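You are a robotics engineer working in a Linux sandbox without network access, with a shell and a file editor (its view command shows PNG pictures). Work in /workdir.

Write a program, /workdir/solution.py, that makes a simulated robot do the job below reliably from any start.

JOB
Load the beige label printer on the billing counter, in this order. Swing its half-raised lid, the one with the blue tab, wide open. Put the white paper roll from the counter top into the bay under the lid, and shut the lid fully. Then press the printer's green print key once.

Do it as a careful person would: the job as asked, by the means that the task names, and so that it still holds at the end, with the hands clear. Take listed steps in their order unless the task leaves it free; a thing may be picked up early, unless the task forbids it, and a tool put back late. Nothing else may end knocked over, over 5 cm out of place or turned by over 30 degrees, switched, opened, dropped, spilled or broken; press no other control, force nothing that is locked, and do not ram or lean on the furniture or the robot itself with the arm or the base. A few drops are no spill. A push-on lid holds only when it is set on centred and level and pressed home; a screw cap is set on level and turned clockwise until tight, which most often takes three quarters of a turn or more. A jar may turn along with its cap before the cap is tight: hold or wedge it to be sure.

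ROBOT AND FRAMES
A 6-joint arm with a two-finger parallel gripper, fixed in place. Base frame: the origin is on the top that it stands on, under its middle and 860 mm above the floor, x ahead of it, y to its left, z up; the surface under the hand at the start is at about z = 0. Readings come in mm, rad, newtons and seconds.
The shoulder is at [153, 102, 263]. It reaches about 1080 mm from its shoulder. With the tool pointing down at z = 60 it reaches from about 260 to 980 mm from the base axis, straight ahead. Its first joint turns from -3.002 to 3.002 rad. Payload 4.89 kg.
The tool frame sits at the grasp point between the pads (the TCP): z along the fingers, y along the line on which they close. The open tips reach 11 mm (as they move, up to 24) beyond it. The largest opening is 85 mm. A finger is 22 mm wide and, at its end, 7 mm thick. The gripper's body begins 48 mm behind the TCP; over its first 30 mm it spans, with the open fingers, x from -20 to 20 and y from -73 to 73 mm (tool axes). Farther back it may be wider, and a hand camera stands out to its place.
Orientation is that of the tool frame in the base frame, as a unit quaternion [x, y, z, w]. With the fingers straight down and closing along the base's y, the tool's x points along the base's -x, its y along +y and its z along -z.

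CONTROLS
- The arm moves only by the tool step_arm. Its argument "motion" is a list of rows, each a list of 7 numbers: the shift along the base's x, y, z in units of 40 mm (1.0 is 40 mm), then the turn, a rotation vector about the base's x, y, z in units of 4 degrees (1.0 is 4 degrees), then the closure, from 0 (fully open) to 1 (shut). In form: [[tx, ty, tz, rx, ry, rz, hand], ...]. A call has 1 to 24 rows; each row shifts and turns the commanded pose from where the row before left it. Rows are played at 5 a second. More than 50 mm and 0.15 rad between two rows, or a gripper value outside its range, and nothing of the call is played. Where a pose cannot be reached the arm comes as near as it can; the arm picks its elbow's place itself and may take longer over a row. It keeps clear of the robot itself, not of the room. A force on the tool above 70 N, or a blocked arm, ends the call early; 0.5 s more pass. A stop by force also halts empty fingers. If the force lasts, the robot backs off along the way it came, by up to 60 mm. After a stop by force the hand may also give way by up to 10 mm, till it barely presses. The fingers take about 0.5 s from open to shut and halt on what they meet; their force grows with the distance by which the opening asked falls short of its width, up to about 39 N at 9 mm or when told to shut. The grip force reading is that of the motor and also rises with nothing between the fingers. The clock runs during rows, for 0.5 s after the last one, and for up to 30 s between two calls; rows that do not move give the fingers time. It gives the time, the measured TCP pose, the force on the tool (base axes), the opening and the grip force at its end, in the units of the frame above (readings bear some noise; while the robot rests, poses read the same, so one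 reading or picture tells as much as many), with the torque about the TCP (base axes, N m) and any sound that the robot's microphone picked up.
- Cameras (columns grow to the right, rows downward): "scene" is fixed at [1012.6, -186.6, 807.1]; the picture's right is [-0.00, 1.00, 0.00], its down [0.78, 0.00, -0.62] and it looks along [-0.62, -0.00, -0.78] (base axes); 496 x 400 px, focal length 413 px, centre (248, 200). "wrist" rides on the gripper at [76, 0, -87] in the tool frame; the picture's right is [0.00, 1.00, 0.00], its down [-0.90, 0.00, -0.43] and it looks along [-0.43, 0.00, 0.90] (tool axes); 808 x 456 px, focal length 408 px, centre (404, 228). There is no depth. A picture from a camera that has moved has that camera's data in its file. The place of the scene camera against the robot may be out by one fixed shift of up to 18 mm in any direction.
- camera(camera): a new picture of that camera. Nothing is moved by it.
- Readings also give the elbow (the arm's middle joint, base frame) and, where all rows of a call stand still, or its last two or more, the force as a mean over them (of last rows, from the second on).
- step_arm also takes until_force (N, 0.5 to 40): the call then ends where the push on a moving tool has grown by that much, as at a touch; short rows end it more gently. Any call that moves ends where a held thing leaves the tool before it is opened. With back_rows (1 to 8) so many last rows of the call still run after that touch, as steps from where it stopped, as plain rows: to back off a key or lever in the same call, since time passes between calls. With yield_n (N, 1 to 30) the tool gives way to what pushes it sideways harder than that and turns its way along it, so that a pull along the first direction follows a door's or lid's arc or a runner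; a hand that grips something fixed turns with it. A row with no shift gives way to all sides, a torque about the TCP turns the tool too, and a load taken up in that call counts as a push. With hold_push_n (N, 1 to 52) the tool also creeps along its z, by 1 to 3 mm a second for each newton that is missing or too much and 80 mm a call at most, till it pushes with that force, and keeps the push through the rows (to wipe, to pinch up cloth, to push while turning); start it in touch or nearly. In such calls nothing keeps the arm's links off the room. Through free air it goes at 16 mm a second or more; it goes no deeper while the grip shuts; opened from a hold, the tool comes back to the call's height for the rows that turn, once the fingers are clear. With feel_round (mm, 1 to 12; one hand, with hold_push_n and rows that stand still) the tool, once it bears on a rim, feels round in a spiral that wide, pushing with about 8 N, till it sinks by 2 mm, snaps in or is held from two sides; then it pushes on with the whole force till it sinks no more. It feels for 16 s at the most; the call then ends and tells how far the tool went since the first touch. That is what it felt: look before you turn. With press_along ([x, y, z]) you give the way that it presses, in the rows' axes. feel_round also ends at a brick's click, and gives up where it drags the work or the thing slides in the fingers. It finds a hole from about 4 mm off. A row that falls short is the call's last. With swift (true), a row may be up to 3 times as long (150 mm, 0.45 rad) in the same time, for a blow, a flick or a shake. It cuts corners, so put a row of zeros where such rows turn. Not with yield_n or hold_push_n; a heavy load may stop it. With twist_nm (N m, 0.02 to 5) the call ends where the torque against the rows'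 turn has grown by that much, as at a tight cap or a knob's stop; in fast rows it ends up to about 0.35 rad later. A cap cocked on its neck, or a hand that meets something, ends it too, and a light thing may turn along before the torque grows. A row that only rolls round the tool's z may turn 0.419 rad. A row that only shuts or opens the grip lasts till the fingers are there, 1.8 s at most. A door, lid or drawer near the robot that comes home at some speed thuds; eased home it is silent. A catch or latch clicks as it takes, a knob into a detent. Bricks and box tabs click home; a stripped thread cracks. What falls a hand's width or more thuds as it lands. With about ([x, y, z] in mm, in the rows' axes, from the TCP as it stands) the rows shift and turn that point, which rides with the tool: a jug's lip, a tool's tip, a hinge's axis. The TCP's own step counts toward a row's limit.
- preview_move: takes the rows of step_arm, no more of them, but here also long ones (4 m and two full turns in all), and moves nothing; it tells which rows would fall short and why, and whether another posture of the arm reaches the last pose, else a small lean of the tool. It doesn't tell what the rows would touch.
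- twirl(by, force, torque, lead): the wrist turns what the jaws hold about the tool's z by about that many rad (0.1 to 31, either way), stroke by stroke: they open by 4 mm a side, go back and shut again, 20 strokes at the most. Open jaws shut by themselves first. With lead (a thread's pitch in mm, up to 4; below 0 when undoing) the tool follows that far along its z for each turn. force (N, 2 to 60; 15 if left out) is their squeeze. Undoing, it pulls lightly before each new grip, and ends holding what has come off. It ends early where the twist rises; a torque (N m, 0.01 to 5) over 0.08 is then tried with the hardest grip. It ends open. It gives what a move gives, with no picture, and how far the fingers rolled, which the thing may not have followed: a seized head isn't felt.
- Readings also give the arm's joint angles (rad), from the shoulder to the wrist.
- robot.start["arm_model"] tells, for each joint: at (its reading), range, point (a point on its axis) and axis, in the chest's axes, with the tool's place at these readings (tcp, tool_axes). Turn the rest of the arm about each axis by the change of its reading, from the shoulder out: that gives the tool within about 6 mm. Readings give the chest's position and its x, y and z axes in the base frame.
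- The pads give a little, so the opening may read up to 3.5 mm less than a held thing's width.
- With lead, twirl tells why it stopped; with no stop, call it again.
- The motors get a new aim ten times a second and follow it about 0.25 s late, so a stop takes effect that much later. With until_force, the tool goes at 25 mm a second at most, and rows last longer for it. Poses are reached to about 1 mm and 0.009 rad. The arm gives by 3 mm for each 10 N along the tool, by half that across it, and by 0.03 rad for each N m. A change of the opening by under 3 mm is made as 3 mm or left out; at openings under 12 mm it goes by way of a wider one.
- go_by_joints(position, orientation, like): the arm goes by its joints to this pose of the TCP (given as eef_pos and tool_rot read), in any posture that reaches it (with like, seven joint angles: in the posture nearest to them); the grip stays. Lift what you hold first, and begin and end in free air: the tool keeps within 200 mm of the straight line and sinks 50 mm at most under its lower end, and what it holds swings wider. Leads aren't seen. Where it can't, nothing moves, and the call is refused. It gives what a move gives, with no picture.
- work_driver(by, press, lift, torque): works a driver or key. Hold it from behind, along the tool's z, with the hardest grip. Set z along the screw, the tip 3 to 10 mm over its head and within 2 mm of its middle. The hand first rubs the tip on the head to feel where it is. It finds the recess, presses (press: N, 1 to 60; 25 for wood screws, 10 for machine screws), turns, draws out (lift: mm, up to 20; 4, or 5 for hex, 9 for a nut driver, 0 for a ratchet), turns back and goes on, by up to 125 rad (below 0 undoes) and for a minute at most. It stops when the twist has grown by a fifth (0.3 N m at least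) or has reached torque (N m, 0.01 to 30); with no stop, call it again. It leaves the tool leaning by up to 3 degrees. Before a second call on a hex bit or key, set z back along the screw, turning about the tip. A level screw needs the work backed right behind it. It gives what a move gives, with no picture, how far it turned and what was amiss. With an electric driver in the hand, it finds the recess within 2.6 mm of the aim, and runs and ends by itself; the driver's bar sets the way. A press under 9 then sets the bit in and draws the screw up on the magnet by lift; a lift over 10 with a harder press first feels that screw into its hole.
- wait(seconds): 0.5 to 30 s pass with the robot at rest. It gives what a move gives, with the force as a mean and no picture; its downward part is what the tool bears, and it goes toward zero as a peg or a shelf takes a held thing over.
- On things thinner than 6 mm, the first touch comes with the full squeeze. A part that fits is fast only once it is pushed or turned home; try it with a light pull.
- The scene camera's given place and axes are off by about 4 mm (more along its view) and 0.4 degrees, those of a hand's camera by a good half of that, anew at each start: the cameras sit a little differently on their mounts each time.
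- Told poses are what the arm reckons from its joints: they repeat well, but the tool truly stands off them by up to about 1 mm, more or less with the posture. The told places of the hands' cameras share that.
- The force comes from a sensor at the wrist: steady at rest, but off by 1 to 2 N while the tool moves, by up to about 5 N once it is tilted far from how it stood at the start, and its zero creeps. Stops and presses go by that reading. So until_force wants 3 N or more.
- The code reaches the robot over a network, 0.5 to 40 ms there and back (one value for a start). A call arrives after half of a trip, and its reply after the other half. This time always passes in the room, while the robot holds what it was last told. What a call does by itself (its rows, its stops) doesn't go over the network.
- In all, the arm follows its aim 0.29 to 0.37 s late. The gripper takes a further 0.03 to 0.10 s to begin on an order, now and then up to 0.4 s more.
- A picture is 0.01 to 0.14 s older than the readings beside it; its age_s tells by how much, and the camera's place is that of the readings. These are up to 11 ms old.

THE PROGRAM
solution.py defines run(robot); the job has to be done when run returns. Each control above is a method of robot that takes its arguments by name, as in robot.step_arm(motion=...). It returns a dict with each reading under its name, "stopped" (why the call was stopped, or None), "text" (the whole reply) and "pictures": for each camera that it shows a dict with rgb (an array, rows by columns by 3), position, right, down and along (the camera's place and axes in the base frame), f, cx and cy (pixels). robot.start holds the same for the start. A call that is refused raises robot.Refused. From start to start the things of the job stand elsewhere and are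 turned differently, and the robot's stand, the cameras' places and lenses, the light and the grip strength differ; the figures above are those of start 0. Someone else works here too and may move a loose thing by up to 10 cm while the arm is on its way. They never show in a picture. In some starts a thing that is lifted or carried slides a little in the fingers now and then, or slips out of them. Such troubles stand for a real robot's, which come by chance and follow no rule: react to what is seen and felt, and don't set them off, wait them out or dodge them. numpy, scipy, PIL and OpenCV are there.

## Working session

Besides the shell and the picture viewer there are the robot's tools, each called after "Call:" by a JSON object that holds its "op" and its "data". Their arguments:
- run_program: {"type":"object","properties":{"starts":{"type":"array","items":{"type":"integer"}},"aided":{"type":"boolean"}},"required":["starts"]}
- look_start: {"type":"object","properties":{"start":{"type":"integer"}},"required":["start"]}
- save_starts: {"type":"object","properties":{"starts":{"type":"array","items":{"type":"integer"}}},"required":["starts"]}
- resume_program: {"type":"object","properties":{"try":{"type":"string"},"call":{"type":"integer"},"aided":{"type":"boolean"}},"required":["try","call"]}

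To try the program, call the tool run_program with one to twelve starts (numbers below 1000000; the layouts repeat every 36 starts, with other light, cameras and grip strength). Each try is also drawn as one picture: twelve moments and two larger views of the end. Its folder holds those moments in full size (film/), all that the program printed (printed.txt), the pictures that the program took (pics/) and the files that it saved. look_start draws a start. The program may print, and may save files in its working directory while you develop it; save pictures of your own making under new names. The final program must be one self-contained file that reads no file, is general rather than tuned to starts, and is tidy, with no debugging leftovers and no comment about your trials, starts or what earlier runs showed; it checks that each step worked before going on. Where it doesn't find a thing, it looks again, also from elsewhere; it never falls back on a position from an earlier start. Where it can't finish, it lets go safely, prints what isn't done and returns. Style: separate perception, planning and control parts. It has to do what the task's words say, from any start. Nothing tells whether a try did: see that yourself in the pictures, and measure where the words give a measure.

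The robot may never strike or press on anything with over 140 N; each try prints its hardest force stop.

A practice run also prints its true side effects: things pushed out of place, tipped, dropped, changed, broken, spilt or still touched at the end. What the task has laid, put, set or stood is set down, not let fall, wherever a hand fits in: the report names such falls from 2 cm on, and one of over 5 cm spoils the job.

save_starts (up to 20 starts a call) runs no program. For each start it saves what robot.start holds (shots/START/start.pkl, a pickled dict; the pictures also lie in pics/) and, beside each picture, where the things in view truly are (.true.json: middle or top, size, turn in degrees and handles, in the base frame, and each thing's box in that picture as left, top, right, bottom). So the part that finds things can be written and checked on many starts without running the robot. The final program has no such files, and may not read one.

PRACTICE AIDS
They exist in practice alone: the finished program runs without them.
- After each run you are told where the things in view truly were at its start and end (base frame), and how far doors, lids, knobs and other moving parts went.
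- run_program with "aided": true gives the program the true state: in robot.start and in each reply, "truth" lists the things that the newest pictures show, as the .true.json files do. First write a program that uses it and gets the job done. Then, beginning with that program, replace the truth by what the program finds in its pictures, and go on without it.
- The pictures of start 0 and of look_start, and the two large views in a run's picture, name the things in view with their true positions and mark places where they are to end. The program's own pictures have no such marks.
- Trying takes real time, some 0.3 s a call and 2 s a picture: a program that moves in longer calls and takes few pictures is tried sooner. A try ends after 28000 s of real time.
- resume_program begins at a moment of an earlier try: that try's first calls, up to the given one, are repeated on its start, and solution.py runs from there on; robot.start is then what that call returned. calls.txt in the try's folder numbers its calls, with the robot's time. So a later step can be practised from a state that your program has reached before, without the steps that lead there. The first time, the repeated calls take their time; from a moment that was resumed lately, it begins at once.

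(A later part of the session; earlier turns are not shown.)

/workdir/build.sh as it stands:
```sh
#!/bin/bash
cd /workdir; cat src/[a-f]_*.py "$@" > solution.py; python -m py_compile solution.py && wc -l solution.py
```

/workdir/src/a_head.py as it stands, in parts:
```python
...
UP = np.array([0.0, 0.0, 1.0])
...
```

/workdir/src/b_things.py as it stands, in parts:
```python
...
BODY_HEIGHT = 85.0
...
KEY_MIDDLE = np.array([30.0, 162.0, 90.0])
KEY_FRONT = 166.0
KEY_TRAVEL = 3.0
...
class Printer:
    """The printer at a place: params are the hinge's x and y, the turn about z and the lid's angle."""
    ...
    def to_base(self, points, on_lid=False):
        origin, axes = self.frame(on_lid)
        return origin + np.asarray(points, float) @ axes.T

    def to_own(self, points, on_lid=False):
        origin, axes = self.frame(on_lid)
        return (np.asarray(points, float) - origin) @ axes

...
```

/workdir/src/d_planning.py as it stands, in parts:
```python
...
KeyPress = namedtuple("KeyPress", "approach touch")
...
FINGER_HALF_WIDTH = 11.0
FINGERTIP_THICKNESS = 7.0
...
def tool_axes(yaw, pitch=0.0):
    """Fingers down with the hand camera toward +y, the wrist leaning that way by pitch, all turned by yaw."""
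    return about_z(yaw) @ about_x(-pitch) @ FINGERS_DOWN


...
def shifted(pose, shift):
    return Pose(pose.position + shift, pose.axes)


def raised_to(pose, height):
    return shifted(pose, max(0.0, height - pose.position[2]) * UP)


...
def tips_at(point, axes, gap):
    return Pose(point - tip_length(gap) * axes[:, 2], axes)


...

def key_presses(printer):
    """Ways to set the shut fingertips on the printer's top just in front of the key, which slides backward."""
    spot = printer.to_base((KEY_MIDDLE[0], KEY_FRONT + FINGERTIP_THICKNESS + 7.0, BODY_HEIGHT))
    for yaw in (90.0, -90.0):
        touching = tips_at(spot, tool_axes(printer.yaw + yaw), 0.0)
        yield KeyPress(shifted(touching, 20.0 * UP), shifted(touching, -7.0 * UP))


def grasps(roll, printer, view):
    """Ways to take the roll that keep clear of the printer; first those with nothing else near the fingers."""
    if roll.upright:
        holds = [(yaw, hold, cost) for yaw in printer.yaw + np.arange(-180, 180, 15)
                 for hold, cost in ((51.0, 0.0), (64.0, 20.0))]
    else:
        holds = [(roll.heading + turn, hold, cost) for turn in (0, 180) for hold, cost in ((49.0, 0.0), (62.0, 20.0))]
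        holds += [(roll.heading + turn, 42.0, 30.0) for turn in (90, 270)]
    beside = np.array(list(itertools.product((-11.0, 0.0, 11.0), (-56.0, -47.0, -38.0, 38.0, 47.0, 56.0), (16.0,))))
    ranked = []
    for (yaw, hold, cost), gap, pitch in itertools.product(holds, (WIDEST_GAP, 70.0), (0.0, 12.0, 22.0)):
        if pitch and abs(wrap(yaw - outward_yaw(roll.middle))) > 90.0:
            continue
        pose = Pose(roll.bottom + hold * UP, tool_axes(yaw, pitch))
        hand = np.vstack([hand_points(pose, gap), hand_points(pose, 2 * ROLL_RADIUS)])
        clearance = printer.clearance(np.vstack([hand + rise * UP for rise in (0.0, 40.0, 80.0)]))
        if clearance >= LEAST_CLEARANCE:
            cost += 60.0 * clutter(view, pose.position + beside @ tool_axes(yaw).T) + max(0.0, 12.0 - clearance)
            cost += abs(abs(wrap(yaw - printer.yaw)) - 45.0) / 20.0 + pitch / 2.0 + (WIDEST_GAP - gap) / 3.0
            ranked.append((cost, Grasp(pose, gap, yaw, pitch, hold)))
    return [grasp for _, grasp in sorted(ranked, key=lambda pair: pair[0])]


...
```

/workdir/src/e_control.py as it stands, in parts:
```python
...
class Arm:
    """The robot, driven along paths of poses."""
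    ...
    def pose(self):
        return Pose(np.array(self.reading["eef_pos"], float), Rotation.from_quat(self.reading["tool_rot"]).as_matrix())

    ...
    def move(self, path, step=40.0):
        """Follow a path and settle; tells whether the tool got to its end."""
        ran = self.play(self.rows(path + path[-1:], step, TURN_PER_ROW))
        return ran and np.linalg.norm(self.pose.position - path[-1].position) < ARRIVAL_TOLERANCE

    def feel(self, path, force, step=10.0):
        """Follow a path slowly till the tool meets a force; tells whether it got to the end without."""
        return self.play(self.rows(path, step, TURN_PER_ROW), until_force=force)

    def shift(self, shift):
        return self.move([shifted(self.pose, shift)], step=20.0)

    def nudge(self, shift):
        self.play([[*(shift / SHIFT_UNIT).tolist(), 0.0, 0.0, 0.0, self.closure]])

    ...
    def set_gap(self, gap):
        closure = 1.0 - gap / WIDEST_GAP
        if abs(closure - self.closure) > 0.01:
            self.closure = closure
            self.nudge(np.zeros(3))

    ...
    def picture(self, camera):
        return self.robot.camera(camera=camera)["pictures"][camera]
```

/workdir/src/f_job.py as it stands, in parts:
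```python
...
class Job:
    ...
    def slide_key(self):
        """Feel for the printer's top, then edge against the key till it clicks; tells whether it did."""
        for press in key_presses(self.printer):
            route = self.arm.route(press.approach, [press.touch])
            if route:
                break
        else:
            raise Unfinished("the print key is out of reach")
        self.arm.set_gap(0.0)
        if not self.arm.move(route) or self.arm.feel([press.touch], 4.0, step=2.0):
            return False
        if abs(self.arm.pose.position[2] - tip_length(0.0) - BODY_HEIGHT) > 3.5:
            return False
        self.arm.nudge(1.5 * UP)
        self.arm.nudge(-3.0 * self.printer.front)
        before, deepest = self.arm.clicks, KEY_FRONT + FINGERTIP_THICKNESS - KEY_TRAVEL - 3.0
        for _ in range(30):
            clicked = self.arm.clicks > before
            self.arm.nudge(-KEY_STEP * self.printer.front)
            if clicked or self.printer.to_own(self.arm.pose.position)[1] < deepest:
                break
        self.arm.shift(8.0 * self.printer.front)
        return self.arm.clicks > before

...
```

Call:
{"op": "run_program", "data": {"starts": [0]}}

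```text
start 0: the program ran to its end; ended at 116 s after 67 calls; force stops 0; side effects: none; picture: runs/009_start0/film.png
truly, at the start (base frame, mm): label printer lid middle [469.0, -356.0, 126.0], turned to 30.0 degrees (shut 0.0, open 100.0); thermal paper roll middle [753.0, -99.0, 29.0], turned -162.0 degrees; label printer roll bay top [469.0, -350.0, 8.0], turned 180.0 degrees; label printer print key middle [499.0, -252.0, 85.0], slid to -0.0 (shut 0.0, open 3.0); label printer middle [469.0, -263.0, 43.0], turned 180.0 degrees; label printer plug middle [439.0, -538.0, 150.0], turned 180.0 degrees; card reader pay key middle [689.0, -185.0, 38.0], slid to -0.0 (shut 0.0, open 3.0); card reader middle [709.0, -265.0, 48.0], turned 180.0 degrees; card reader plug middle [709.0, -538.0, 150.0], turned 180.0 degrees; label printer cord middle [441.0, -494.0, 35.0]; card reader cord middle [713.0, -478.0, 30.0]
truly, at the end (base frame, mm): label printer lid middle [469.0, -347.0, 92.0], turned to -0.0 degrees (shut 0.0, open 100.0); label printer print key middle [499.0, -252.0, 85.0], slid to -0.0 (shut 0.0, open 3.0); label printer middle [469.0, -263.0, 43.0], turned 180.0 degrees; card reader pay key middle [689.0, -185.0, 38.0], slid to -0.0 (shut 0.0, open 3.0); label printer plug middle [439.0, -538.0, 150.0], turned 180.0 degrees; card reader middle [709.0, -265.0, 48.0], turned 180.0 degrees; banknote middle [229.0, -80.0, 0.0], its own corners [[299.0, -48.0, 0.0], [159.0, -48.0, 0.0], [159.0, -112.0, 0.0], [299.0, -112.0, 0.0]], 100% lying open; label printer cord middle [441.0, -494.0, 35.0]; voucher card middle [699.0, -20.0, 1.0], turned -172.0 degrees; card reader plug middle [709.0, -538.0, 150.0], turned 180.0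 degrees
truly, parts that move: label printer lid turns from 0 (shut) to 100 (open) degrees: 30 at the start, -0 to 100 on the way, -0 at the end; label printer print key slides from 0 (shut) to 3 (open) mm: -0 at the start, -0 to 2.8 on the way, -0 at the end; card reader pay key slides from 0 (shut) to 3 (open) mm: -0 at the start, -0 to -0 on the way, -0 at the end
Done: the roll is in the printer, the lid is shut and a label has been printed.
```

```bash
cd /workdir && cut -c1-210 runs/009_start0/log.txt
```

```text
   picture 1 scene
    track_printer (('', [464.4, -419.2, 0.0, 29.2]), 0.86)
    track_printer (('', [464.3, -419.2, 0.1, 29.2]), 0.86)
    track_printer (('', [878.1, 95.8, 46.4, 26.1]), 0.21)
   preview 5 every row is in reach
4.1 move<travel<look_from<watch_printer 6  [464.5, -299.3, 330.0] F [0.0, -0.3, -0.1] gap 85.1 q7 -0.906   
   picture 2 wrist
    track_printer (('', [466.1, -415.2, -0.3, 29.2]), 0.85)
   preview 5 would fall short: row 4, 5 (row 4: joint 6 at its end (1 is at the shoulder); short by 1.0 mm and 0.977 rad; another posture of th
   preview 5 every row is in reach
9.8 move<travel<look_from<watch_printer 24  [466.9, -294.7, 329.5] F [-0.1, 0.1, -0.3] gap 85.1 q7 1.784   
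11.7 move<travel<look_from<watch_printer 6  [466.9, -293.6, 329.1] F [-0.1, 0.1, 0.3] gap 85.1 q7 2.248   
   picture 3 wrist
    track_printer (('', [471.3, -413.4, 0.2, 29.5]), 0.91)
   preview 5 every row is in reach
16.2 move<travel<look_from<watch_printer 18  [471.8, -263.7, 331.4] F [0.2, -0.3, 0.0] gap 85.1 q7 0.728   
   picture 4 wrist
    track_printer (('', [468.9, -414.1, 0.0, 29.5]), 0.89)
   preview 15 every row is in reach
17.9 nudge<set_gap<push_lid<open_lid 1  [471.8, -263.7, 331.3] F [0.1, -0.3, 0.1] gap 0.0 q7 0.721   
21.6 move<push_lid<open_lid 15  [468.5, -242.9, 162.9] F [2.3, -0.1, 0.2] gap 0.0 q7 0.904   
29.3 feel<push_lid<open_lid 24 {'until_force': 6.0} [469.7, -375.8, 222.9] F [1.6, 0.9, 0.0] gap 0.0 q7 0.665   
31.0 feel<push_lid<open_lid 4 {'until_force': 6.0} [469.1, -401.8, 226.7] F [1.1, 0.9, 0.2] gap 0.0 q7 0.623   
33.6 feel<push_lid<open_lid 9 {'until_force': 3.0} [469.6, -411.2, 227.5] F [1.0, 0.8, 0.1] gap 0.0 q7 0.602 stopped in row 9: the force on the tool changed by as much a  
34.9 move<shift<open_lid 3  [469.4, -385.9, 237.5] F [1.0, -0.8, -0.5] gap 0.0 q7 0.632   
   preview 5 every row is in reach
37.8 move<travel<look_from<watch_printer 11  [468.9, -264.5, 330.3] F [0.2, -0.2, -0.5] gap 0.0 q7 0.717   
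39.3 nudge<set_gap<look_from<watch_printer 1  [468.9, -264.5, 330.2] F [0.1, -0.1, -0.5] gap 85.1 q7 0.717   
   picture 5 wrist
    track_printer (('', [468.3, -414.6, -0.2, 98.6]), 0.9)
   picture 6 scene
    find_rolls [((True, [746.2, -105.6, 28.5, 0.0]), 1.07), ((False, [285.6, -92.0, 28.5, 93.3]), 0.91), ((False, [-212.2, 293.8, 28.5, -23.5]), 0.62)]
   preview 5 every row is in reach
43.7 move<travel<look_from<find_roll 13  [746.0, -105.4, 218.2] F [-0.1, 0.2, 0.2] gap 85.1 q7 1.223   
   picture 7 wrist
    find_rolls [((True, [753.0, -99.4, 28.5, 0.0]), 1.07), ((False, [729.5, -159.1, 104.1, -0.7]), 0.67)]
    grasps (192, [(-45, 0.0, 85.0, 51.0), (45, 0.0, 85.0, 51.0), (-60, 0.0, 85.0, 51.0)])
   preview 6 every row is in reach
   preview 12 every row is in reach
48.6 move<take_roll<load_roll 17  [752.9, -99.2, 96.1] F [-0.5, 0.1, 0.3] gap 85.1 q7 2.025   
   picture 8 wrist
    find_rolls [((True, [752.5, -99.6, 28.5, 0.0]), 1.08)]
51.5 feel<take_roll<load_roll 5 {'until_force': 5.0} [753.1, -99.2, 51.5] F [0.0, 0.0, 0.1] gap 85.1 q7 2.025   
53.3 nudge<set_gap<take_roll<load_roll 1  [753.1, -99.2, 51.9] F [-0.6, 0.2, 2.9] gap 55.4 q7 2.03   
55.4 move<load_roll 7  [752.4, -98.9, 161.8] F [0.2, 0.1, -1.6] gap 55.4 q7 2.028   
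59.2 move<load_roll 16  [468.6, -350.4, 163.5] F [0.0, 0.0, -0.9] gap 55.4 q7 1.403   
64.4 feel<set_down<load_roll 12 {'until_force': 4.0} [469.0, -350.5, 59.8] F [-0.1, -0.5, 1.4] gap 55.4 q7 1.396 stopped in row 12: the force on the tool changed by as much   
65.5 nudge<set_gap<set_down<load_roll 1  [469.0, -350.4, 59.7] F [-0.1, -0.5, 0.5] gap 63.7 q7 1.396   
   preview 5 every row is in reach
69.6 move<travel<look_from<watch_printer 17  [469.2, -264.8, 330.8] F [-0.1, -0.4, 0.0] gap 63.7 q7 0.723   
70.7 nudge<set_gap<look_from<watch_printer 1  [469.2, -264.8, 330.7] F [0.2, -0.2, 0.0] gap 85.1 q7 0.723   
   picture 9 wrist
    track_printer (('', [468.4, -414.5, -0.2, 98.4]), 0.86)
    bay_is_loaded True
   preview 17 every row is in reach
72.0 nudge<set_gap<push_lid<shut_lid 1  [469.2, -264.8, 330.7] F [0.2, -0.4, -0.1] gap 60.4 q7 0.723   
74.4 move<push_lid<shut_lid 9  [468.2, -465.4, 266.1] F [0.1, 0.0, 0.5] gap 60.4 q7 0.504   
84.5 feel<push_lid<shut_lid 24 {'until_force': 8.0} [467.9, -321.1, 142.3] F [0.2, -0.9, 0.2] gap 60.4 q7 0.648   
86.0 feel<push_lid<shut_lid 2 {'until_force': 8.0} [467.8, -317.6, 122.9] F [0.4, -0.4, 0.7] gap 60.4 q7 0.651   
88.8 feel<push_lid<shut_lid 14 {'until_force': 6.0} [468.9, -317.6, 114.7] F [-0.5, -0.2, 1.4] gap 60.4 q7 0.651 stopped in row 11: the force on the tool changed by as much   
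    lid_lift -0.01313322076667589
   preview 5 every row is in reach
91.5 move<travel<look_from<watch_printer 10  [468.7, -214.2, 330.4] F [0.1, -0.8, -0.3] gap 60.4 q7 0.794   
92.6 nudge<set_gap<look_from<watch_printer 1  [468.7, -214.2, 330.4] F [0.0, -0.3, -0.3] gap 85.1 q7 0.794   
   picture 10 wrist
    track_printer (('', [468.7, -414.5, -0.0, -0.5]), 0.92)
   preview 6 every row is in reach
94.3 nudge<set_gap<slide_key<press_key 1  [468.7, -214.2, 330.4] F [0.0, -0.7, -0.3] gap 0.0 q7 0.794   
99.2 move<slide_key<press_key 21  [498.9, -235.3, 128.2] F [0.3, -0.2, 0.4] gap 0.0 q7 -0.761   
102.1 feel<slide_key<press_key 14 {'until_force': 4.0} [499.0, -234.3, 109.0] F [0.1, -0.6, 1.2] gap 0.0 q7 -0.764 stopped in row 12: the force on the tool changed by as much   
103.0 nudge<slide_key<press_key 1  [498.7, -234.3, 110.5] F [0.0, -0.3, 0.2] gap 0.0 q7 -0.764   
103.9 nudge<slide_key<press_key 1  [498.7, -237.3, 110.4] F [0.1, 0.1, 0.5] gap 0.0 q7 -0.768   
104.8 nudge<slide_key<press_key 1  [499.1, -238.1, 110.7] F [0.2, 1.0, 0.4] gap 0.0 q7 -0.77   
105.6 nudge<slide_key<press_key 1  [499.1, -238.1, 110.7] F [0.3, 0.8, 0.6] gap 0.0 q7 -0.77   
106.5 nudge<slide_key<press_key 1  [498.9, -238.9, 110.8] F [0.2, 1.2, 0.4] gap 0.0 q7 -0.771   
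107.4 nudge<slide_key<press_key 1  [498.8, -239.6, 110.6] F [0.1, 1.5, 0.6] gap 0.0 q7 -0.771  click 
108.3 nudge<slide_key<press_key 1  [498.9, -240.2, 110.6] F [0.4, 1.9, 0.7] gap 0.0 q7 -0.773   
109.4 move<shift<slide_key<press_key 2  [498.7, -232.8, 110.5] F [0.4, -0.6, -0.1] gap 0.0 q7 -0.761   
   preview 5 every row is in reach
114.5 move<travel<look_from<watch_printer 22  [468.6, -193.9, 329.4] F [0.8, -0.2, 0.1] gap 0.0 q7 0.829   
115.8 nudge<set_gap<look_from<watch_printer 1  [468.7, -193.9, 329.3] F [0.6, -0.5, 0.0] gap 85.1 q7 0.827   
   picture 11 wrist
    track_printer (('', [468.6, -414.0, -0.0, -0.4]), 0.9)
    label_shows True
```

View /workdir/runs/009_start0/film.png

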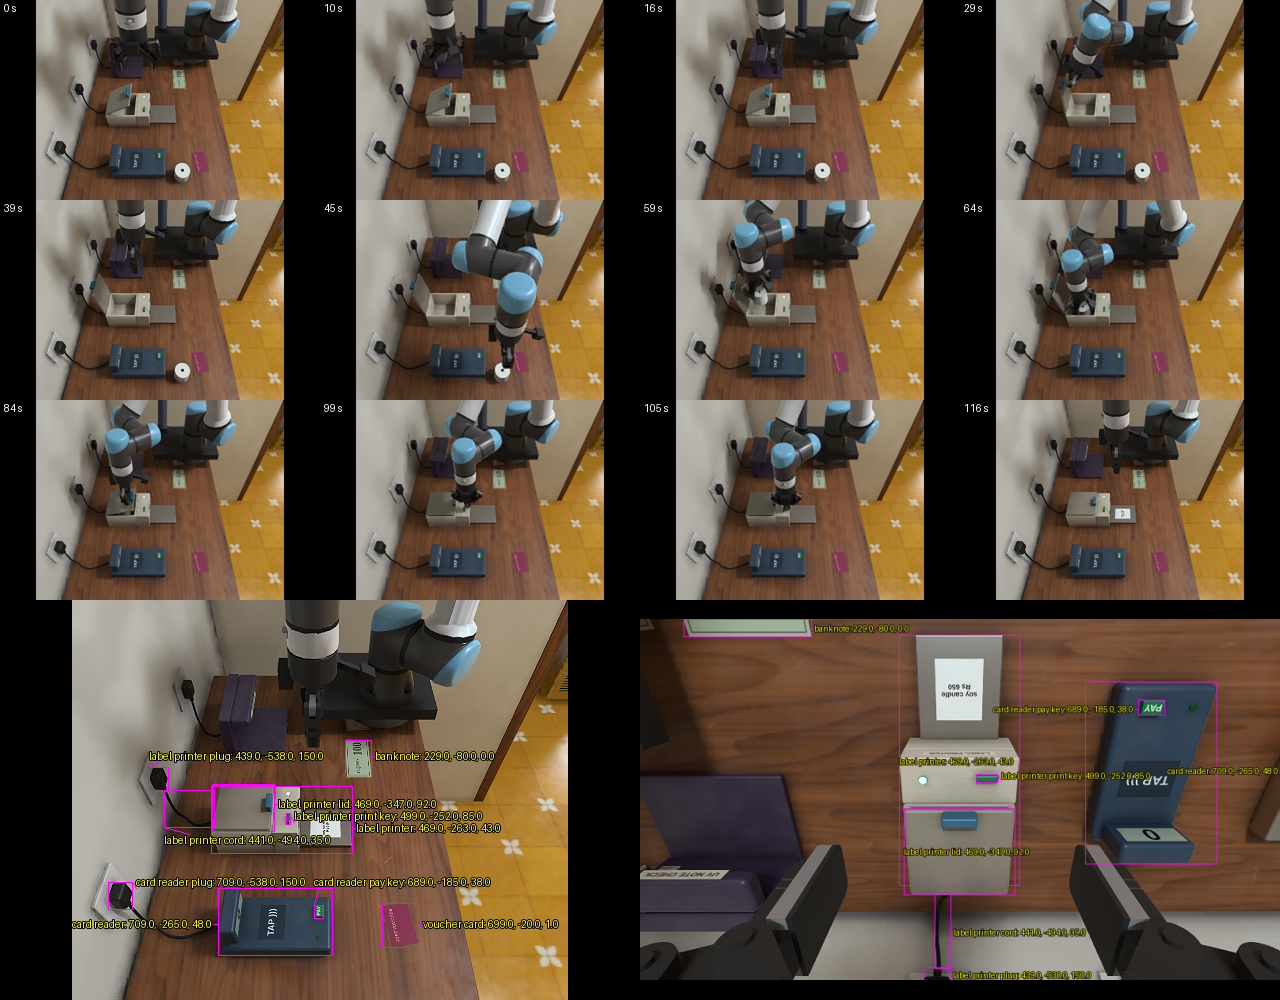

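```bash
cd /workdir && for d in runs/006_start*; do echo $d; grep -E -A1 "^(touch|k[0-9]+|more) " $d/printed.txt | sed -E "s/stopped in row.*//; s/\[0\.[0-9]+, [^]]*\] F/F/; s/'inter lid[^)]*\),//; s/'aper roll[^)]*\),//" | cut -c1-130 | grep -v "^--" | paste - - | sed -E 's/ T \[[^]]*\]//; s/ +/ /g; s/None//g'; done
```

```text
runs/006_start1
touch 86.7 [449.7, -234.4, 109.0] F [0.6, -0.5, 0.3] gap 0.0 25.3 	 { 'print key': (-0.0, [450.0, -252.0, 85.0]), 'l printer': (, [420.0, -263.0, 43.0])} ["
k13 98.6 [450.1, -243.8, 111.3] F [0.8, 1.4, 3.8] gap 0.0 29.2  	 { 'print key': (2.2, [450.0, -254.0, 85.0]), 'l printer': (, [420.0, -262.0, 43.0])} ['heard: click']
more 99.4 [450.0, -244.2, 111.3] F [0.7, 1.5, 3.6] gap 0.0 29.2  	 { 'print key': (2.7, [450.0, -254.0, 85.0]), 'l printer': (, [420.0, -262.0, 43.0])} []
runs/006_start10
touch 69.6 [450.3, -184.4, 109.5] [-0.001, 1.0, 0.001, 0.001] F [0.4, -0.2, 1.0] gap 0.0 16.6 	 { 'print key': (-0.0, [450.0, -202.0, 85.0]), 'l printer': (, [420.0, -213.0, 43.0])} ["
k13 81.5 [450.5, -193.2, 111.5] F [0.2, 2.2, 4.4] gap 0.0 17.5  	 { 'print key': (1.9, [450.0, -203.0, 85.0]), 'l printer': (, [420.0, -213.0, 43.0])} ['heard: click']
more 82.3 [450.0, -193.5, 111.3] F [0.4, 2.3, 4.5] gap 0.0 17.6  	 { 'print key': (2.6, [450.0, -204.0, 85.0]), 'l printer': (, [420.0, -213.0, 43.0])} []
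runs/006_start15
touch 103.1 [152.3, -483.8, 109.3] F [-0.8, 0.0, 1.5] gap 0.0 22.6 	 { 'print key': (-0.0, [140.0, -496.0, 85.0]), 'l printer': (, [111.0, -483.0, 43.0])} ["
k14 116.0 [145.2, -490.7, 111.3] F [1.1, 2.5, 3.0] gap 0.0 23.1  	 { 'print key': (2.2, [139.0, -498.0, 85.0]), 'l printer': (, [111.0, -483.0, 43.0])} ['heard: click']
more 116.8 [144.5, -491.1, 111.4] F [1.9, 2.4, 3.8] gap 0.0 23.2  	 { 'print key': (2.8, [139.0, -498.0, 85.0]), 'l printer': (, [111.0, -483.0, 43.0])} []
runs/006_start2
touch 75.7 [449.5, -234.3, 109.2] F [-0.4, -0.7, 1.2] gap 0.0 22.9 	 { 'print key': (-0.0, [450.0, -252.0, 85.0]), 'l printer': (, [420.0, -263.0, 43.0])} ["
k8 84.9 [450.1, -240.0, 110.4] F [-2.0, 2.3, 1.2] gap 0.0 22.3  	 { 'print key': (2.6, [450.0, -254.0, 85.0]), 'l printer': (, [420.0, -263.0, 43.0])} ['heard: click']
more 85.8 [450.1, -240.5, 110.4] F [0.4, 3.1, 0.9] gap 0.0 22.6  	 { 'print key': (3.0, [450.0, -255.0, 85.0]), 'l printer': (, [420.0, -263.0, 43.0])} []
runs/006_start21
touch 68.5 [483.8, 152.6, 108.8] [-0.384, 0.923, -0.001, 0.002] F [0.6, 0.1, 0.7] gap 0.0 30.0 	 { 'print key': (-0.0, [496.0, 140.0, 85.0]), 'l printer': (, [483.0, 111.0, 43.0])} ["
k11 79.8 [489.8, 147.3, 110.8] [-0.384, 0.923, -0.001, 0.002] F [-1.9, 1.1, 2.5] gap 0.0 29.6  	 { 'print key': (2.3, [498.0, 139.0, 85.0]), 'l printer': (, [483.0, 111.0, 43.0])} ['heard: click']
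more 80.6 [490.3, 146.8, 110.8] [-0.384, 0.923, 0.0, 0.002] F [-2.0, 1.4, 2.7] gap 0.0 29.8  	 { 'print key': (2.6, [498.0, 139.0, 85.0]), 'l printer': (, [483.0, 111.0, 43.0])} []
runs/006_start24
touch 83.8 [500.2, -234.0, 108.6] [-0.001, 1.0, 0.0, -0.001] F [-0.8, 0.0, 1.1] gap 0.0 19.1 	 { 'print key': (-0.0, [500.0, -252.0, 85.0]), 'l printer': (, [470.0, -263.0, 43.0])} ["
k12 96.3 [499.9, -242.6, 110.7] [-0.001, 1.0, 0.0, -0.001] F [-1.4, 1.7, 3.4] gap 0.0 21.0  	 { 'print key': (1.9, [500.0, -253.0, 85.0]), 'l printer': (, [470.0, -262.0, 43.0])} ['heard: click']
more 97.2 [499.9, -243.0, 110.7] [-0.001, 1.0, 0.0, -0.001] F [-1.4, 1.7, 3.5] gap 0.0 21.2  	 { 'print key': (2.3, [500.0, -254.0, 85.0]), 'l printer': (, [470.0, -262.0, 43.0])} []
runs/006_start4
touch 95.0 [450.2, -184.2, 109.0] [-0.002, 1.0, -0.002, 0.0] F [0.2, 0.0, 0.5] gap 0.0 26.6 	 { 'print key': (-0.0, [450.0, -202.0, 85.0]), 'l printer': (, [420.0, -213.0, 43.0])} ["
k11 105.6 [450.0, -192.1, 111.0] [-0.002, 1.0, -0.002, -0.001] F [-1.4, 1.9, 2.0] gap 0.0 26.4  	 { 'print key': (1.8, [450.0, -203.0, 85.0]), 'l printer': (, [420.0, -212.0, 43.0])} ['heard: click']
more 106.4 [450.0, -192.6, 111.0] [-0.002, 1.0, -0.002, -0.001] F [-1.2, 2.0, 2.3] gap 0.0 25.8  	 { 'print key': (2.2, [450.0, -204.0, 85.0]), 'l printer': (, [420.0, -212.0, 43.0])} []
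runs/006_start7
touch 69.0 [499.5, -184.0, 108.9] F [-0.2, 0.5, 1.6] gap 0.0 17.0 	 { 'print key': (-0.0, [499.0, -201.0, 85.0]), 'l printer': (, [469.0, -212.0, 43.0])} ["
k12 80.5 [499.1, -192.9, 111.0] F [-0.9, 1.9, 3.1] gap 0.0 17.3  	 { 'print key': (2.2, [499.0, -203.0, 85.0]), 'l printer': (, [469.0, -212.0, 43.0])} ['heard: click']
more 81.3 [499.3, -193.3, 111.1] F [-0.6, 2.5, 3.4] gap 0.0 17.0  	 { 'print key': (2.8, [499.0, -204.0, 85.0]), 'l printer': (, [469.0, -212.0, 43.0])} []
```

```bash
cd /workdir && grep -n "" runs/009_start0/calls.txt | sed -n 46,54p; cat > dev/x1.py <<'EOF'


def run(robot):
    a=Arm(robot); P=Printer([469,-414,0,0]); a.set_gap(0.0)
    def key(): 
        t=a.reading.get('truth') or []
        t=t.get('things',t) if isinstance(t,dict) else t
        return [x.get('now') for x in t if x['name']=='label printer print key']
    def at(p,yaw): return tips_at(P.to_base(p),tool_axes(yaw),0.0)
    def show(tag): print(tag,P.to_own(a.pose.position).round(1),a.reading['wrist_force'],key(),a.reading.get('heard') or '')
    a.move([at((30,162,110),0)]); a.feel([at((30,162,80),0)],4.0,step=1.5); show('key top')
    for yaw,v0,rise in ((0,182,1.5),(0,182,3.0),(90,180,0.8)):
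        a.move([raised_to(a.pose,135)]); a.move([at((30,v0,110),yaw)]); a.picture('wrist')
        a.feel([at((30,v0,78),yaw)],4.0,step=2.0); show(f'touch {yaw} {rise}')
        a.nudge(rise*UP); a.nudge(-2*P.front); c=a.clicks
        for i in range(14):
            d=a.clicks>c
            a.nudge(-0.7*P.front); show('  ')
            if d: break
        a.shift(8*P.front)
EOF
./build.sh dev/x1.py
```

```text
46:46 86.0 s step_arm
47:47 88.8 s step_arm
48:48 88.8 s preview_move
49:49 91.5 s step_arm
50:50 92.6 s step_arm
51:51 92.6 s camera
52:52 92.8 s preview_move
53:53 94.3 s step_arm
54:54 99.2 s step_arm
1019 solution.py
```

Call:
{"op": "resume_program", "data": {"try": "009_start0", "call": 50, "aided": true}}

```text
start 0: the program ran to its end; ended at 151 s after 48 calls; force stops 0; side effects: none; picture: runs/010_start0/film.png
truly, at the start (base frame, mm): label printer lid middle [469.0, -356.0, 126.0], turned to 30.0 degrees (shut 0.0, open 100.0); thermal paper roll middle [753.0, -99.0, 29.0], turned -162.0 degrees; label printer roll bay top [469.0, -350.0, 8.0], turned 180.0 degrees; label printer print key middle [499.0, -252.0, 85.0], slid to -0.0 (shut 0.0, open 3.0); label printer middle [469.0, -263.0, 43.0], turned 180.0 degrees; label printer plug middle [439.0, -538.0, 150.0], turned 180.0 degrees; card reader pay key middle [689.0, -185.0, 38.0], slid to -0.0 (shut 0.0, open 3.0); card reader middle [709.0, -265.0, 48.0], turned 180.0 degrees; card reader plug middle [709.0, -538.0, 150.0], turned 180.0 degrees; label printer cord middle [441.0, -494.0, 35.0]; card reader cord middle [713.0, -478.0, 30.0]
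truly, at the end (base frame, mm): label printer lid middle [469.0, -347.0, 92.0], turned to -0.0 degrees (shut 0.0, open 100.0); label printer print key middle [499.0, -252.0, 85.0], slid to -0.0 (shut 0.0, open 3.0); label printer middle [469.0, -263.0, 43.0], turned 180.0 degrees; card reader pay key middle [689.0, -185.0, 38.0], slid to -0.0 (shut 0.0, open 3.0); card reader middle [709.0, -265.0, 48.0], turned 180.0 degrees; label printer cord middle [441.0, -494.0, 35.0]; label printer plug middle [439.0, -538.0, 150.0], turned 180.0 degrees; voucher card middle [699.0, -20.0, 1.0], turned -172.0 degrees; banknote middle [229.0, -80.0, 0.0], its own corners [[299.0, -48.0, 0.0], [159.0, -48.0, 0.0], [159.0, -112.0, 0.0], [299.0, -112.0, 0.0]], 100% lying open; card reader cord middle [713.0, -478.0, 30.0]; card reader plug middle [709.0, -538.0, 150.0], turned 180.0 degrees; note checker middle [129.0, -360.0, 65.0], turned 180.0 degrees
truly, parts that move: label printer lid turns from 0 (shut) to 100 (open) degrees: 30 at the start, -0 to 100 on the way, -0 at the end; label printer print key slides from 0 (shut) to 3 (open) mm: -0 at the start, -0 to 2.9 on the way, -0 at the end; card reader pay key slides from 0 (shut) to 3 (open) mm: -0 at the start, -0 to -0 on the way, -0 at the end
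key top [ 30.2 161.6 116.8] [0.2, -0.3, 1.2] [-0.0] 
touch 0 1.5 [ 30.  182.  108.8] [0.8, -0.4, 1.0] [-0.0] 
   [ 29.8 180.2 109.9] [0.1, -0.3, 0.1] [-0.0] 
   [ 29.8 179.  110.8] [0.2, 0.0, 0.2] [-0.0] 
   [ 30.  177.7 109.8] [0.2, 0.1, 0.1] [-0.0] 
   [ 30.  177.8 109.8] [0.2, -0.1, 0.4] [-0.0] 
   [ 29.8 177.  110.8] [0.1, -0.2, 0.2] [-0.0] 
   [ 30.  176.2 110.8] [-0.2, 1.3, 0.5] [0.7] 
   [ 29.8 175.2 111.1] [0.1, 1.5, 0.6] [1.5] 
   [ 29.7 174.9 110.9] [0.1, 2.2, 0.6] [2.1] click
   [ 30.  174.2 111. ] [0.2, 2.4, 1.0] [2.7] 
touch 0 3.0 [ 30.  181.7 109. ] [-0.1, -0.6, 1.0] [-0.0] 
   [ 30.  179.9 112. ] [0.8, -0.1, -0.3] [-0.0] 
   [ 29.9 178.8 112.1] [0.5, -0.2, 0.4] [-0.0] 
   [ 30.2 177.7 111.9] [0.5, 0.0, 0.2] [-0.0] 
   [ 30.2 177.  111.9] [0.3, -0.1, 0.5] [-0.0] 
   [ 30.2 177.  111.9] [0.2, 1.2, 0.6] [0.0] 
   [ 30.1 176.3 112. ] [0.3, 1.1, 0.2] [0.6] 
   [ 30.2 175.6 112.2] [0.1, 1.6, 0.3] [1.4] 
   [ 30.3 174.7 112. ] [0.2, 1.9, -0.1] [2.0] click
   [ 30.2 174.2 111.8] [0.2, 2.4, 0.3] [2.7] 
touch 90 0.8 [ 30.4 180.6 109.1] [0.6, -0.3, 1.0] [-0.0] 
   [ 30.3 177.4 109.9] [0.3, -0.5, 0.7] [-0.0] 
   [ 30.1 176.6 109.7] [0.8, 1.1, 0.7] [0.1] 
   [ 30.1 176.  109.9] [0.6, 1.0, 0.3] [0.9] 
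   [ 30.3 175.3 109.9] [0.4, 1.4, 0.8] [1.6] 
   [ 30.2 174.5 109.9] [0.4, 2.0, 0.6] [2.3] click
   [ 30.3 174.1 110.1] [0.1, 2.2, 0.7] [2.9]
```

```bash
cd /workdir && python - <<'EOF'
p='src/d_planning.py'; s=open(p).read()
a=s.index('def key_presses'); b=s.index('def grasps')
s=s[:a]+'''def key_presses(printer):
    """Ways to set the shut fingertips on the printer's top in front of the key, their flat side toward it."""
    spot = printer.to_base((KEY_MIDDLE[0], KEY_FRONT + FINGER_HALF_WIDTH + 4.5, BODY_HEIGHT))
    for yaw in (0.0, 180.0):
        touching = tips_at(spot, tool_axes(printer.yaw + yaw), 0.0)
        yield KeyPress(shifted(touching, 20.0 * UP), shifted(touching, -7.0 * UP))


'''+s[b:]
open(p,'w').write(s)
p='src/f_job.py'; s=open(p).read()
s=s.replace('''        self.arm.nudge(1.5 * UP)
        self.arm.nudge(-3.0 * self.printer.front)
        before, deepest = self.arm.clicks, KEY_FRONT + FINGERTIP_THICKNESS - KEY_TRAVEL - 3.0
''','''        before, deepest = self.arm.clicks, KEY_FRONT + FINGER_HALF_WIDTH - KEY_TRAVEL - 3.0
        self.arm.nudge(2.5 * UP)
        self.arm.nudge(-2.0 * self.printer.front)
''')
open(p,'w').write(s)
EOF
./build.sh dev/log.py
```

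```text
1030 solution.py
```

Call:
{"op": "run_program", "data": {"starts": [1,4,15,21,24,20]}}

```text
start 1: the program ran to its end; ended at 117 s after 75 calls; force stops 0; side effects: none; picture: runs/011_start1/film.png
truly, at the start (base frame, mm): label printer lid middle [420.0, -356.0, 126.0], turned to 30.0 degrees (shut 0.0, open 100.0); thermal paper roll middle [740.0, 49.0, 29.0], turned 14.0 degrees; label printer roll bay top [420.0, -350.0, 8.0], turned 180.0 degrees; note checker plug middle [80.0, -538.0, 150.0], turned -180.0 degrees; label printer plug middle [390.0, -538.0, 150.0], turned -180.0 degrees; note checker middle [80.0, -360.0, 65.0], turned -180.0 degrees; note checker cord middle [82.0, -502.0, 37.0]; label printer cord middle [392.0, -494.0, 35.0]
truly, at the end (base frame, mm): label printer lid middle [420.0, -346.0, 92.0], turned to -0.0 degrees (shut 0.0, open 100.0); label printer print key middle [450.0, -252.0, 85.0], slid to -0.0 (shut 0.0, open 3.0); label printer middle [420.0, -263.0, 43.0], turned -180.0 degrees; card reader pay key middle [640.0, -185.0, 38.0], slid to -0.0 (shut 0.0, open 3.0); label printer plug middle [390.0, -538.0, 150.0], turned -180.0 degrees; card reader middle [660.0, -265.0, 48.0], turned 180.0 degrees; label printer cord middle [392.0, -494.0, 35.0]; banknote middle [180.0, -80.0, 0.0], its own corners [[250.0, -48.0, 0.0], [110.0, -48.0, 0.0], [110.0, -112.0, 0.0], [250.0, -112.0, 0.0]], 100% lying open; voucher card middle [650.0, -20.0, 1.0], turned -172.0 degrees; card reader plug middle [660.0, -538.0, 150.0], turned -180.0 degrees
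truly, parts that move: label printer lid turns from 0 (shut) to 100 (open) degrees: 30 at the start, -0 to 100 on the way, -0 at the end; card reader pay key slides from 0 (shut) to 3 (open) mm: -0 at the start, -0 to -0 on the way, -0 at the end; label printer print key slides from 0 (shut) to 3 (open) mm: -0 at the start, -0 to 3 on the way, -0 at the end; pens drawer slides from 0 (shut) to 336 (open) mm: 0 at the start, 0 to 0 on the way, 0 at the end; bags drawer slides from 0 (shut) to 336 (open) mm: 0 at the start, 0 to 0 on the way, 0 at the end
Stopped, as the key clicked, but no label shows on the tray. Not done: press the print key.

start 4: the program ran to its end; ended at 110 s after 69 calls; force stops 0; side effects: none; picture: runs/011_start4/film.png
truly, at the start (base frame, mm): label printer lid middle [420.0, -306.0, 126.0], turned to 30.0 degrees (shut 0.0, open 100.0); thermal paper roll middle [405.0, 61.0, 29.0], turned 165.0 degrees; label printer roll bay top [420.0, -300.0, 8.0], turned 180.0 degrees; label printer print key middle [450.0, -202.0, 85.0], slid to -0.0 (shut 0.0, open 3.0); label printer plug middle [390.0, -488.0, 150.0], turned 180.0 degrees; card reader plug middle [660.0, -488.0, 150.0], turned 180.0 degrees; label printer cord middle [392.0, -444.0, 35.0]; label printer middle [420.0, -213.0, 43.0], turned 180.0 degrees; card reader cord middle [664.0, -428.0, 30.0]
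truly, at the end (base frame, mm): label printer lid middle [420.0, -296.0, 92.0], turned to -0.0 degrees (shut 0.0, open 100.0); label printer print key middle [450.0, -201.0, 85.0], slid to -0.0 (shut 0.0, open 3.0); label printer middle [420.0, -212.0, 43.0], turned 180.0 degrees; card reader pay key middle [640.0, -135.0, 38.0], slid to -0.0 (shut 0.0, open 3.0); label printer plug middle [390.0, -488.0, 150.0], turned 180.0 degrees; card reader middle [660.0, -215.0, 48.0], turned 180.0 degrees; label printer cord middle [392.0, -444.0, 35.0]; banknote middle [180.0, -30.0, 0.0], its own corners [[250.0, 2.0, 0.0], [110.0, 2.0, 0.0], [110.0, -62.0, 0.0], [250.0, -62.0, 0.0]], 100% lying open; card reader plug middle [660.0, -488.0, 150.0], turned 180.0 degrees
truly, parts that move: label printer lid turns from 0 (shut) to 100 (open) degrees: 30 at the start, -0 to 100 on the way, -0 at the end; label printer print key slides from 0 (shut) to 3 (open) mm: -0 at the start, -0 to 2.7 on the way, -0 at the end; card reader pay key slides from 0 (shut) to 3 (open) mm: -0 at the start, -0 to -0 on the way, -0 at the end; lost drawer slides from 0 (shut) to 336 (open) mm: 0 at the start, 0 to 0 on the way, 0 at the end
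Done: the roll is in the printer, the lid is shut and a label has been printed.

start 15: the program ran to its end; ended at 115 s after 112 calls; force stops 1, the hardest at 70 N; side effects: none; picture: runs/011_start15/film.png
truly, at the start (base frame, mm): label printer lid middle [46.0, -548.0, 126.0], turned to 30.0 degrees (shut 0.0, open 100.0); thermal paper roll middle [195.0, -233.0, 29.0], turned -138.0 degrees; label printer print key middle [140.0, -496.0, 85.0], slid to -0.0 (shut 0.0, open 3.0); label printer plug middle [-104.0, -656.0, 150.0], turned 135.0 degrees; label printer middle [111.0, -483.0, 43.0], turned 135.0 degrees; card reader plug middle [87.0, -847.0, 150.0], turned 135.0 degrees; label printer cord middle [-72.0, -626.0, 35.0]; card reader pay key middle [322.0, -583.0, 38.0], slid to -0.0 (shut 0.0, open 3.0); card reader middle [279.0, -654.0, 48.0], turned 135.0 degrees
truly, at the end (base frame, mm): label printer lid middle [51.0, -543.0, 92.0], turned to -0.0 degrees (shut 0.0, open 100.0); label printer print key middle [140.0, -497.0, 85.0], slid to -0.0 (shut 0.0, open 3.0); label printer middle [111.0, -483.0, 43.0], turned 135.0 degrees; card reader pay key middle [322.0, -583.0, 38.0], slid to -0.0 (shut 0.0, open 3.0); label printer plug middle [-104.0, -656.0, 150.0], turned 135.0 degrees; card reader middle [279.0, -654.0, 48.0], turned 135.0 degrees; banknote middle [71.0, -184.0, 0.0], its own corners [[143.0, -211.0, 0.0], [44.0, -112.0, 0.0], [-1.0, -157.0, 0.0], [98.0, -256.0, 0.0]], 100% lying open; label printer cord middle [-72.0, -627.0, 35.0]
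truly, parts that move: label printer lid turns from 0 (shut) to 100 (open) degrees: 30 at the start, -0 to 100 on the way, -0 at the end; label printer print key slides from 0 (shut) to 3 (open) mm: -0 at the start, -0 to 3 on the way, -0 at the end; card reader pay key slides from 0 (shut) to 3 (open) mm: -0 at the start, -0 to -0 on the way, -0 at the end
Done: the roll is in the printer, the lid is shut and a label has been printed.

start 21: the program ran to its end; ended at 117 s after 124 calls; force stops 0; side effects: none; picture: runs/011_start21/film.png
truly, at the start (base frame, mm): label printer lid middle [548.0, 46.0, 126.0], turned to 30.0 degrees (shut 0.0, open 100.0); thermal paper roll middle [233.0, 216.0, 29.0], turned 95.0 degrees; label printer roll bay top [544.0, 50.0, 8.0], turned -135.0 degrees; label printer print key middle [496.0, 141.0, 85.0], slid to -0.0 (shut 0.0, open 3.0); label printer plug middle [656.0, -104.0, 150.0], turned -135.0 degrees; note checker plug middle [437.0, -323.0, 150.0], turned -135.0 degrees; label printer cord middle [626.0, -72.0, 35.0]; label printer middle [483.0, 112.0, 43.0], turned -135.0 degrees
truly, at the end (base frame, mm): label printer lid middle [542.0, 52.0, 92.0], turned to -0.0 degrees (shut 0.0, open 100.0); label printer print key middle [496.0, 141.0, 85.0], slid to -0.0 (shut 0.0, open 3.0); label printer middle [482.0, 112.0, 43.0], turned -135.0 degrees; card reader pay key middle [583.0, 322.0, 38.0], slid to -0.0 (shut 0.0, open 3.0); label printer plug middle [656.0, -104.0, 150.0], turned -135.0 degrees; card reader middle [654.0, 280.0, 48.0], turned -135.0 degrees; banknote middle [184.0, 71.0, 0.0], its own corners [[211.0, 143.0, 0.0], [112.0, 44.0, 0.0], [157.0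, -1.0, 0.0], [256.0, 98.0, 0.0]], 100% lying open; label printer cord middle [626.0, -71.0, 35.0]
truly, parts that move: label printer lid turns from 0 (shut) to 100 (open) degrees: 30 at the start, -0 to 100 on the way, -0 at the end; label printer print key slides from 0 (shut) to 3 (open) mm: -0 at the start, -0 to 2.6 on the way, -0 at the end; card reader pay key slides from 0 (shut) to 3 (open) mm: -0 at the start, -0 to -0 on the way, -0 at the end
Stopped, as the key clicked, but no label shows on the tray. Not done: press the print key.

start 24: the program ran to its end; ended at 114 s after 69 calls; force stops 1, the hardest at 70 N; side effects: none; picture: runs/011_start24/film.png
truly, at the start (base frame, mm): label printer lid middle [470.0, -356.0, 126.0], turned to 30.0 degrees (shut 0.0, open 100.0); thermal paper roll middle [346.0, 49.0, 29.0], turned 135.0 degrees; label printer roll bay top [470.0, -350.0, 8.0], turned 180.0 degrees; label printer print key middle [500.0, -252.0, 85.0], slid to -0.0 (shut 0.0, open 3.0); label printer plug middle [440.0, -538.0, 150.0], turned 180.0 degrees; note checker plug middle [130.0, -538.0, 150.0], turned 180.0 degrees; note checker middle [130.0, -360.0, 65.0], turned 180.0 degrees; label printer middle [470.0, -263.0, 43.0], turned 180.0 degrees; label printer cord middle [442.0, -494.0, 35.0]; note checker cord middle [132.0, -502.0, 37.0]
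truly, at the end (base frame, mm): label printer lid middle [470.0, -348.0, 92.0], turned to -0.0 degrees (shut 0.0, open 100.0); label printer print key middle [500.0, -254.0, 85.0], slid to -0.0 (shut 0.0, open 3.0); label printer middle [470.0, -264.0, 43.0], turned 180.0 degrees; card reader pay key middle [690.0, -185.0, 38.0], slid to -0.0 (shut 0.0, open 3.0); label printer plug middle [440.0, -538.0, 150.0], turned 180.0 degrees; card reader middle [710.0, -265.0, 48.0], turned 180.0 degrees; banknote middle [230.0, -80.0, 0.0], its own corners [[300.0, -48.0, 0.0], [160.0, -48.0, 0.0], [160.0, -112.0, 0.0], [300.0, -112.0, 0.0]], 100% lying open; label printer cord middle [442.0, -495.0, 35.0]
truly, parts that move: label printer lid turns from 0 (shut) to 100 (open) degrees: 30 at the start, -0 to 100 on the way, -0 at the end; label printer print key slides from 0 (shut) to 3 (open) mm: -0 at the start, -0 to 2.7 on the way, -0 at the end; card reader pay key slides from 0 (shut) to 3 (open) mm: -0 at the start, -0 to -0 on the way, -0 at the end; lost drawer slides from 0 (shut) to 336 (open) mm: 0 at the start, 0 to 0 on the way, 0 at the end; pens drawer slides from 0 (shut) to 336 (open) mm: 0 at the start, 0 to 0 on the way, 0 at the end
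Done: the roll is in the printer, the lid is shut and a label has been printed.

start 20: the program ran to its end; ended at 114 s after 70 calls; force stops 0; side effects: none; picture: runs/011_start20/film.png
truly, at the start (base frame, mm): label printer lid middle [469.0, -355.0, 126.0], turned to 30.0 degrees (shut 0.0, open 100.0); thermal paper roll middle [763.0, 79.0, 29.0], turned -145.0 degrees; label printer roll bay top [469.0, -350.0, 8.0], turned -180.0 degrees; label printer print key middle [499.0, -251.0, 85.0], slid to -0.0 (shut 0.0, open 3.0); label printer middle [469.0, -262.0, 43.0], turned -180.0 degrees; card reader pay key middle [689.0, -185.0, 38.0], slid to -0.0 (shut 0.0, open 3.0); label printer plug middle [439.0, -537.0, 150.0], turned -180.0 degrees; card reader middle [709.0, -265.0, 48.0], turned -180.0 degrees
truly, at the end (base frame, mm): label printer lid middle [469.0, -348.0, 92.0], turned to -0.0 degrees (shut 0.0, open 100.0); label printer print key middle [499.0, -253.0, 85.0], slid to -0.0 (shut 0.0, open 3.0); label printer middle [469.0, -264.0, 43.0], turned 180.0 degrees; card reader pay key middle [689.0, -185.0, 38.0], slid to -0.0 (shut 0.0, open 3.0); label printer plug middle [439.0, -537.0, 150.0], turned -180.0 degrees; card reader middle [709.0, -265.0, 48.0], turned -180.0 degrees; label printer cord middle [441.0, -494.0, 35.0]; banknote middle [229.0, -80.0, 0.0], its own corners [[299.0, -48.0, 0.0], [159.0, -48.0, 0.0], [159.0, -112.0, 0.0], [299.0, -112.0, 0.0]], 100% lying open; voucher card middle [699.0, -20.0, 1.0], turned -172.0 degrees; card reader plug middle [709.0, -537.0, 150.0], turned -180.0 degrees
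truly, parts that move: label printer lid turns from 0 (shut) to 100 (open) degrees: 30 at the start, -0 to 100 on the way, -0 at the end; label printer print key slides from 0 (shut) to 3 (open) mm: -0 at the start, -0 to 2.5 on the way, -0 at the end; card reader pay key slides from 0 (shut) to 3 (open) mm: -0 at the start, -0 to -0 on the way, -0 at the end; pens drawer slides from 0 (shut) to 336 (open) mm: 0 at the start, 0 to 0 on the way, 0 at the end; bags drawer slides from 0 (shut) to 336 (open) mm: 0 at the start, 0 to 0 on the way, 0 at the end
Done: the roll is in the printer, the lid is shut and a label has been printed.
```

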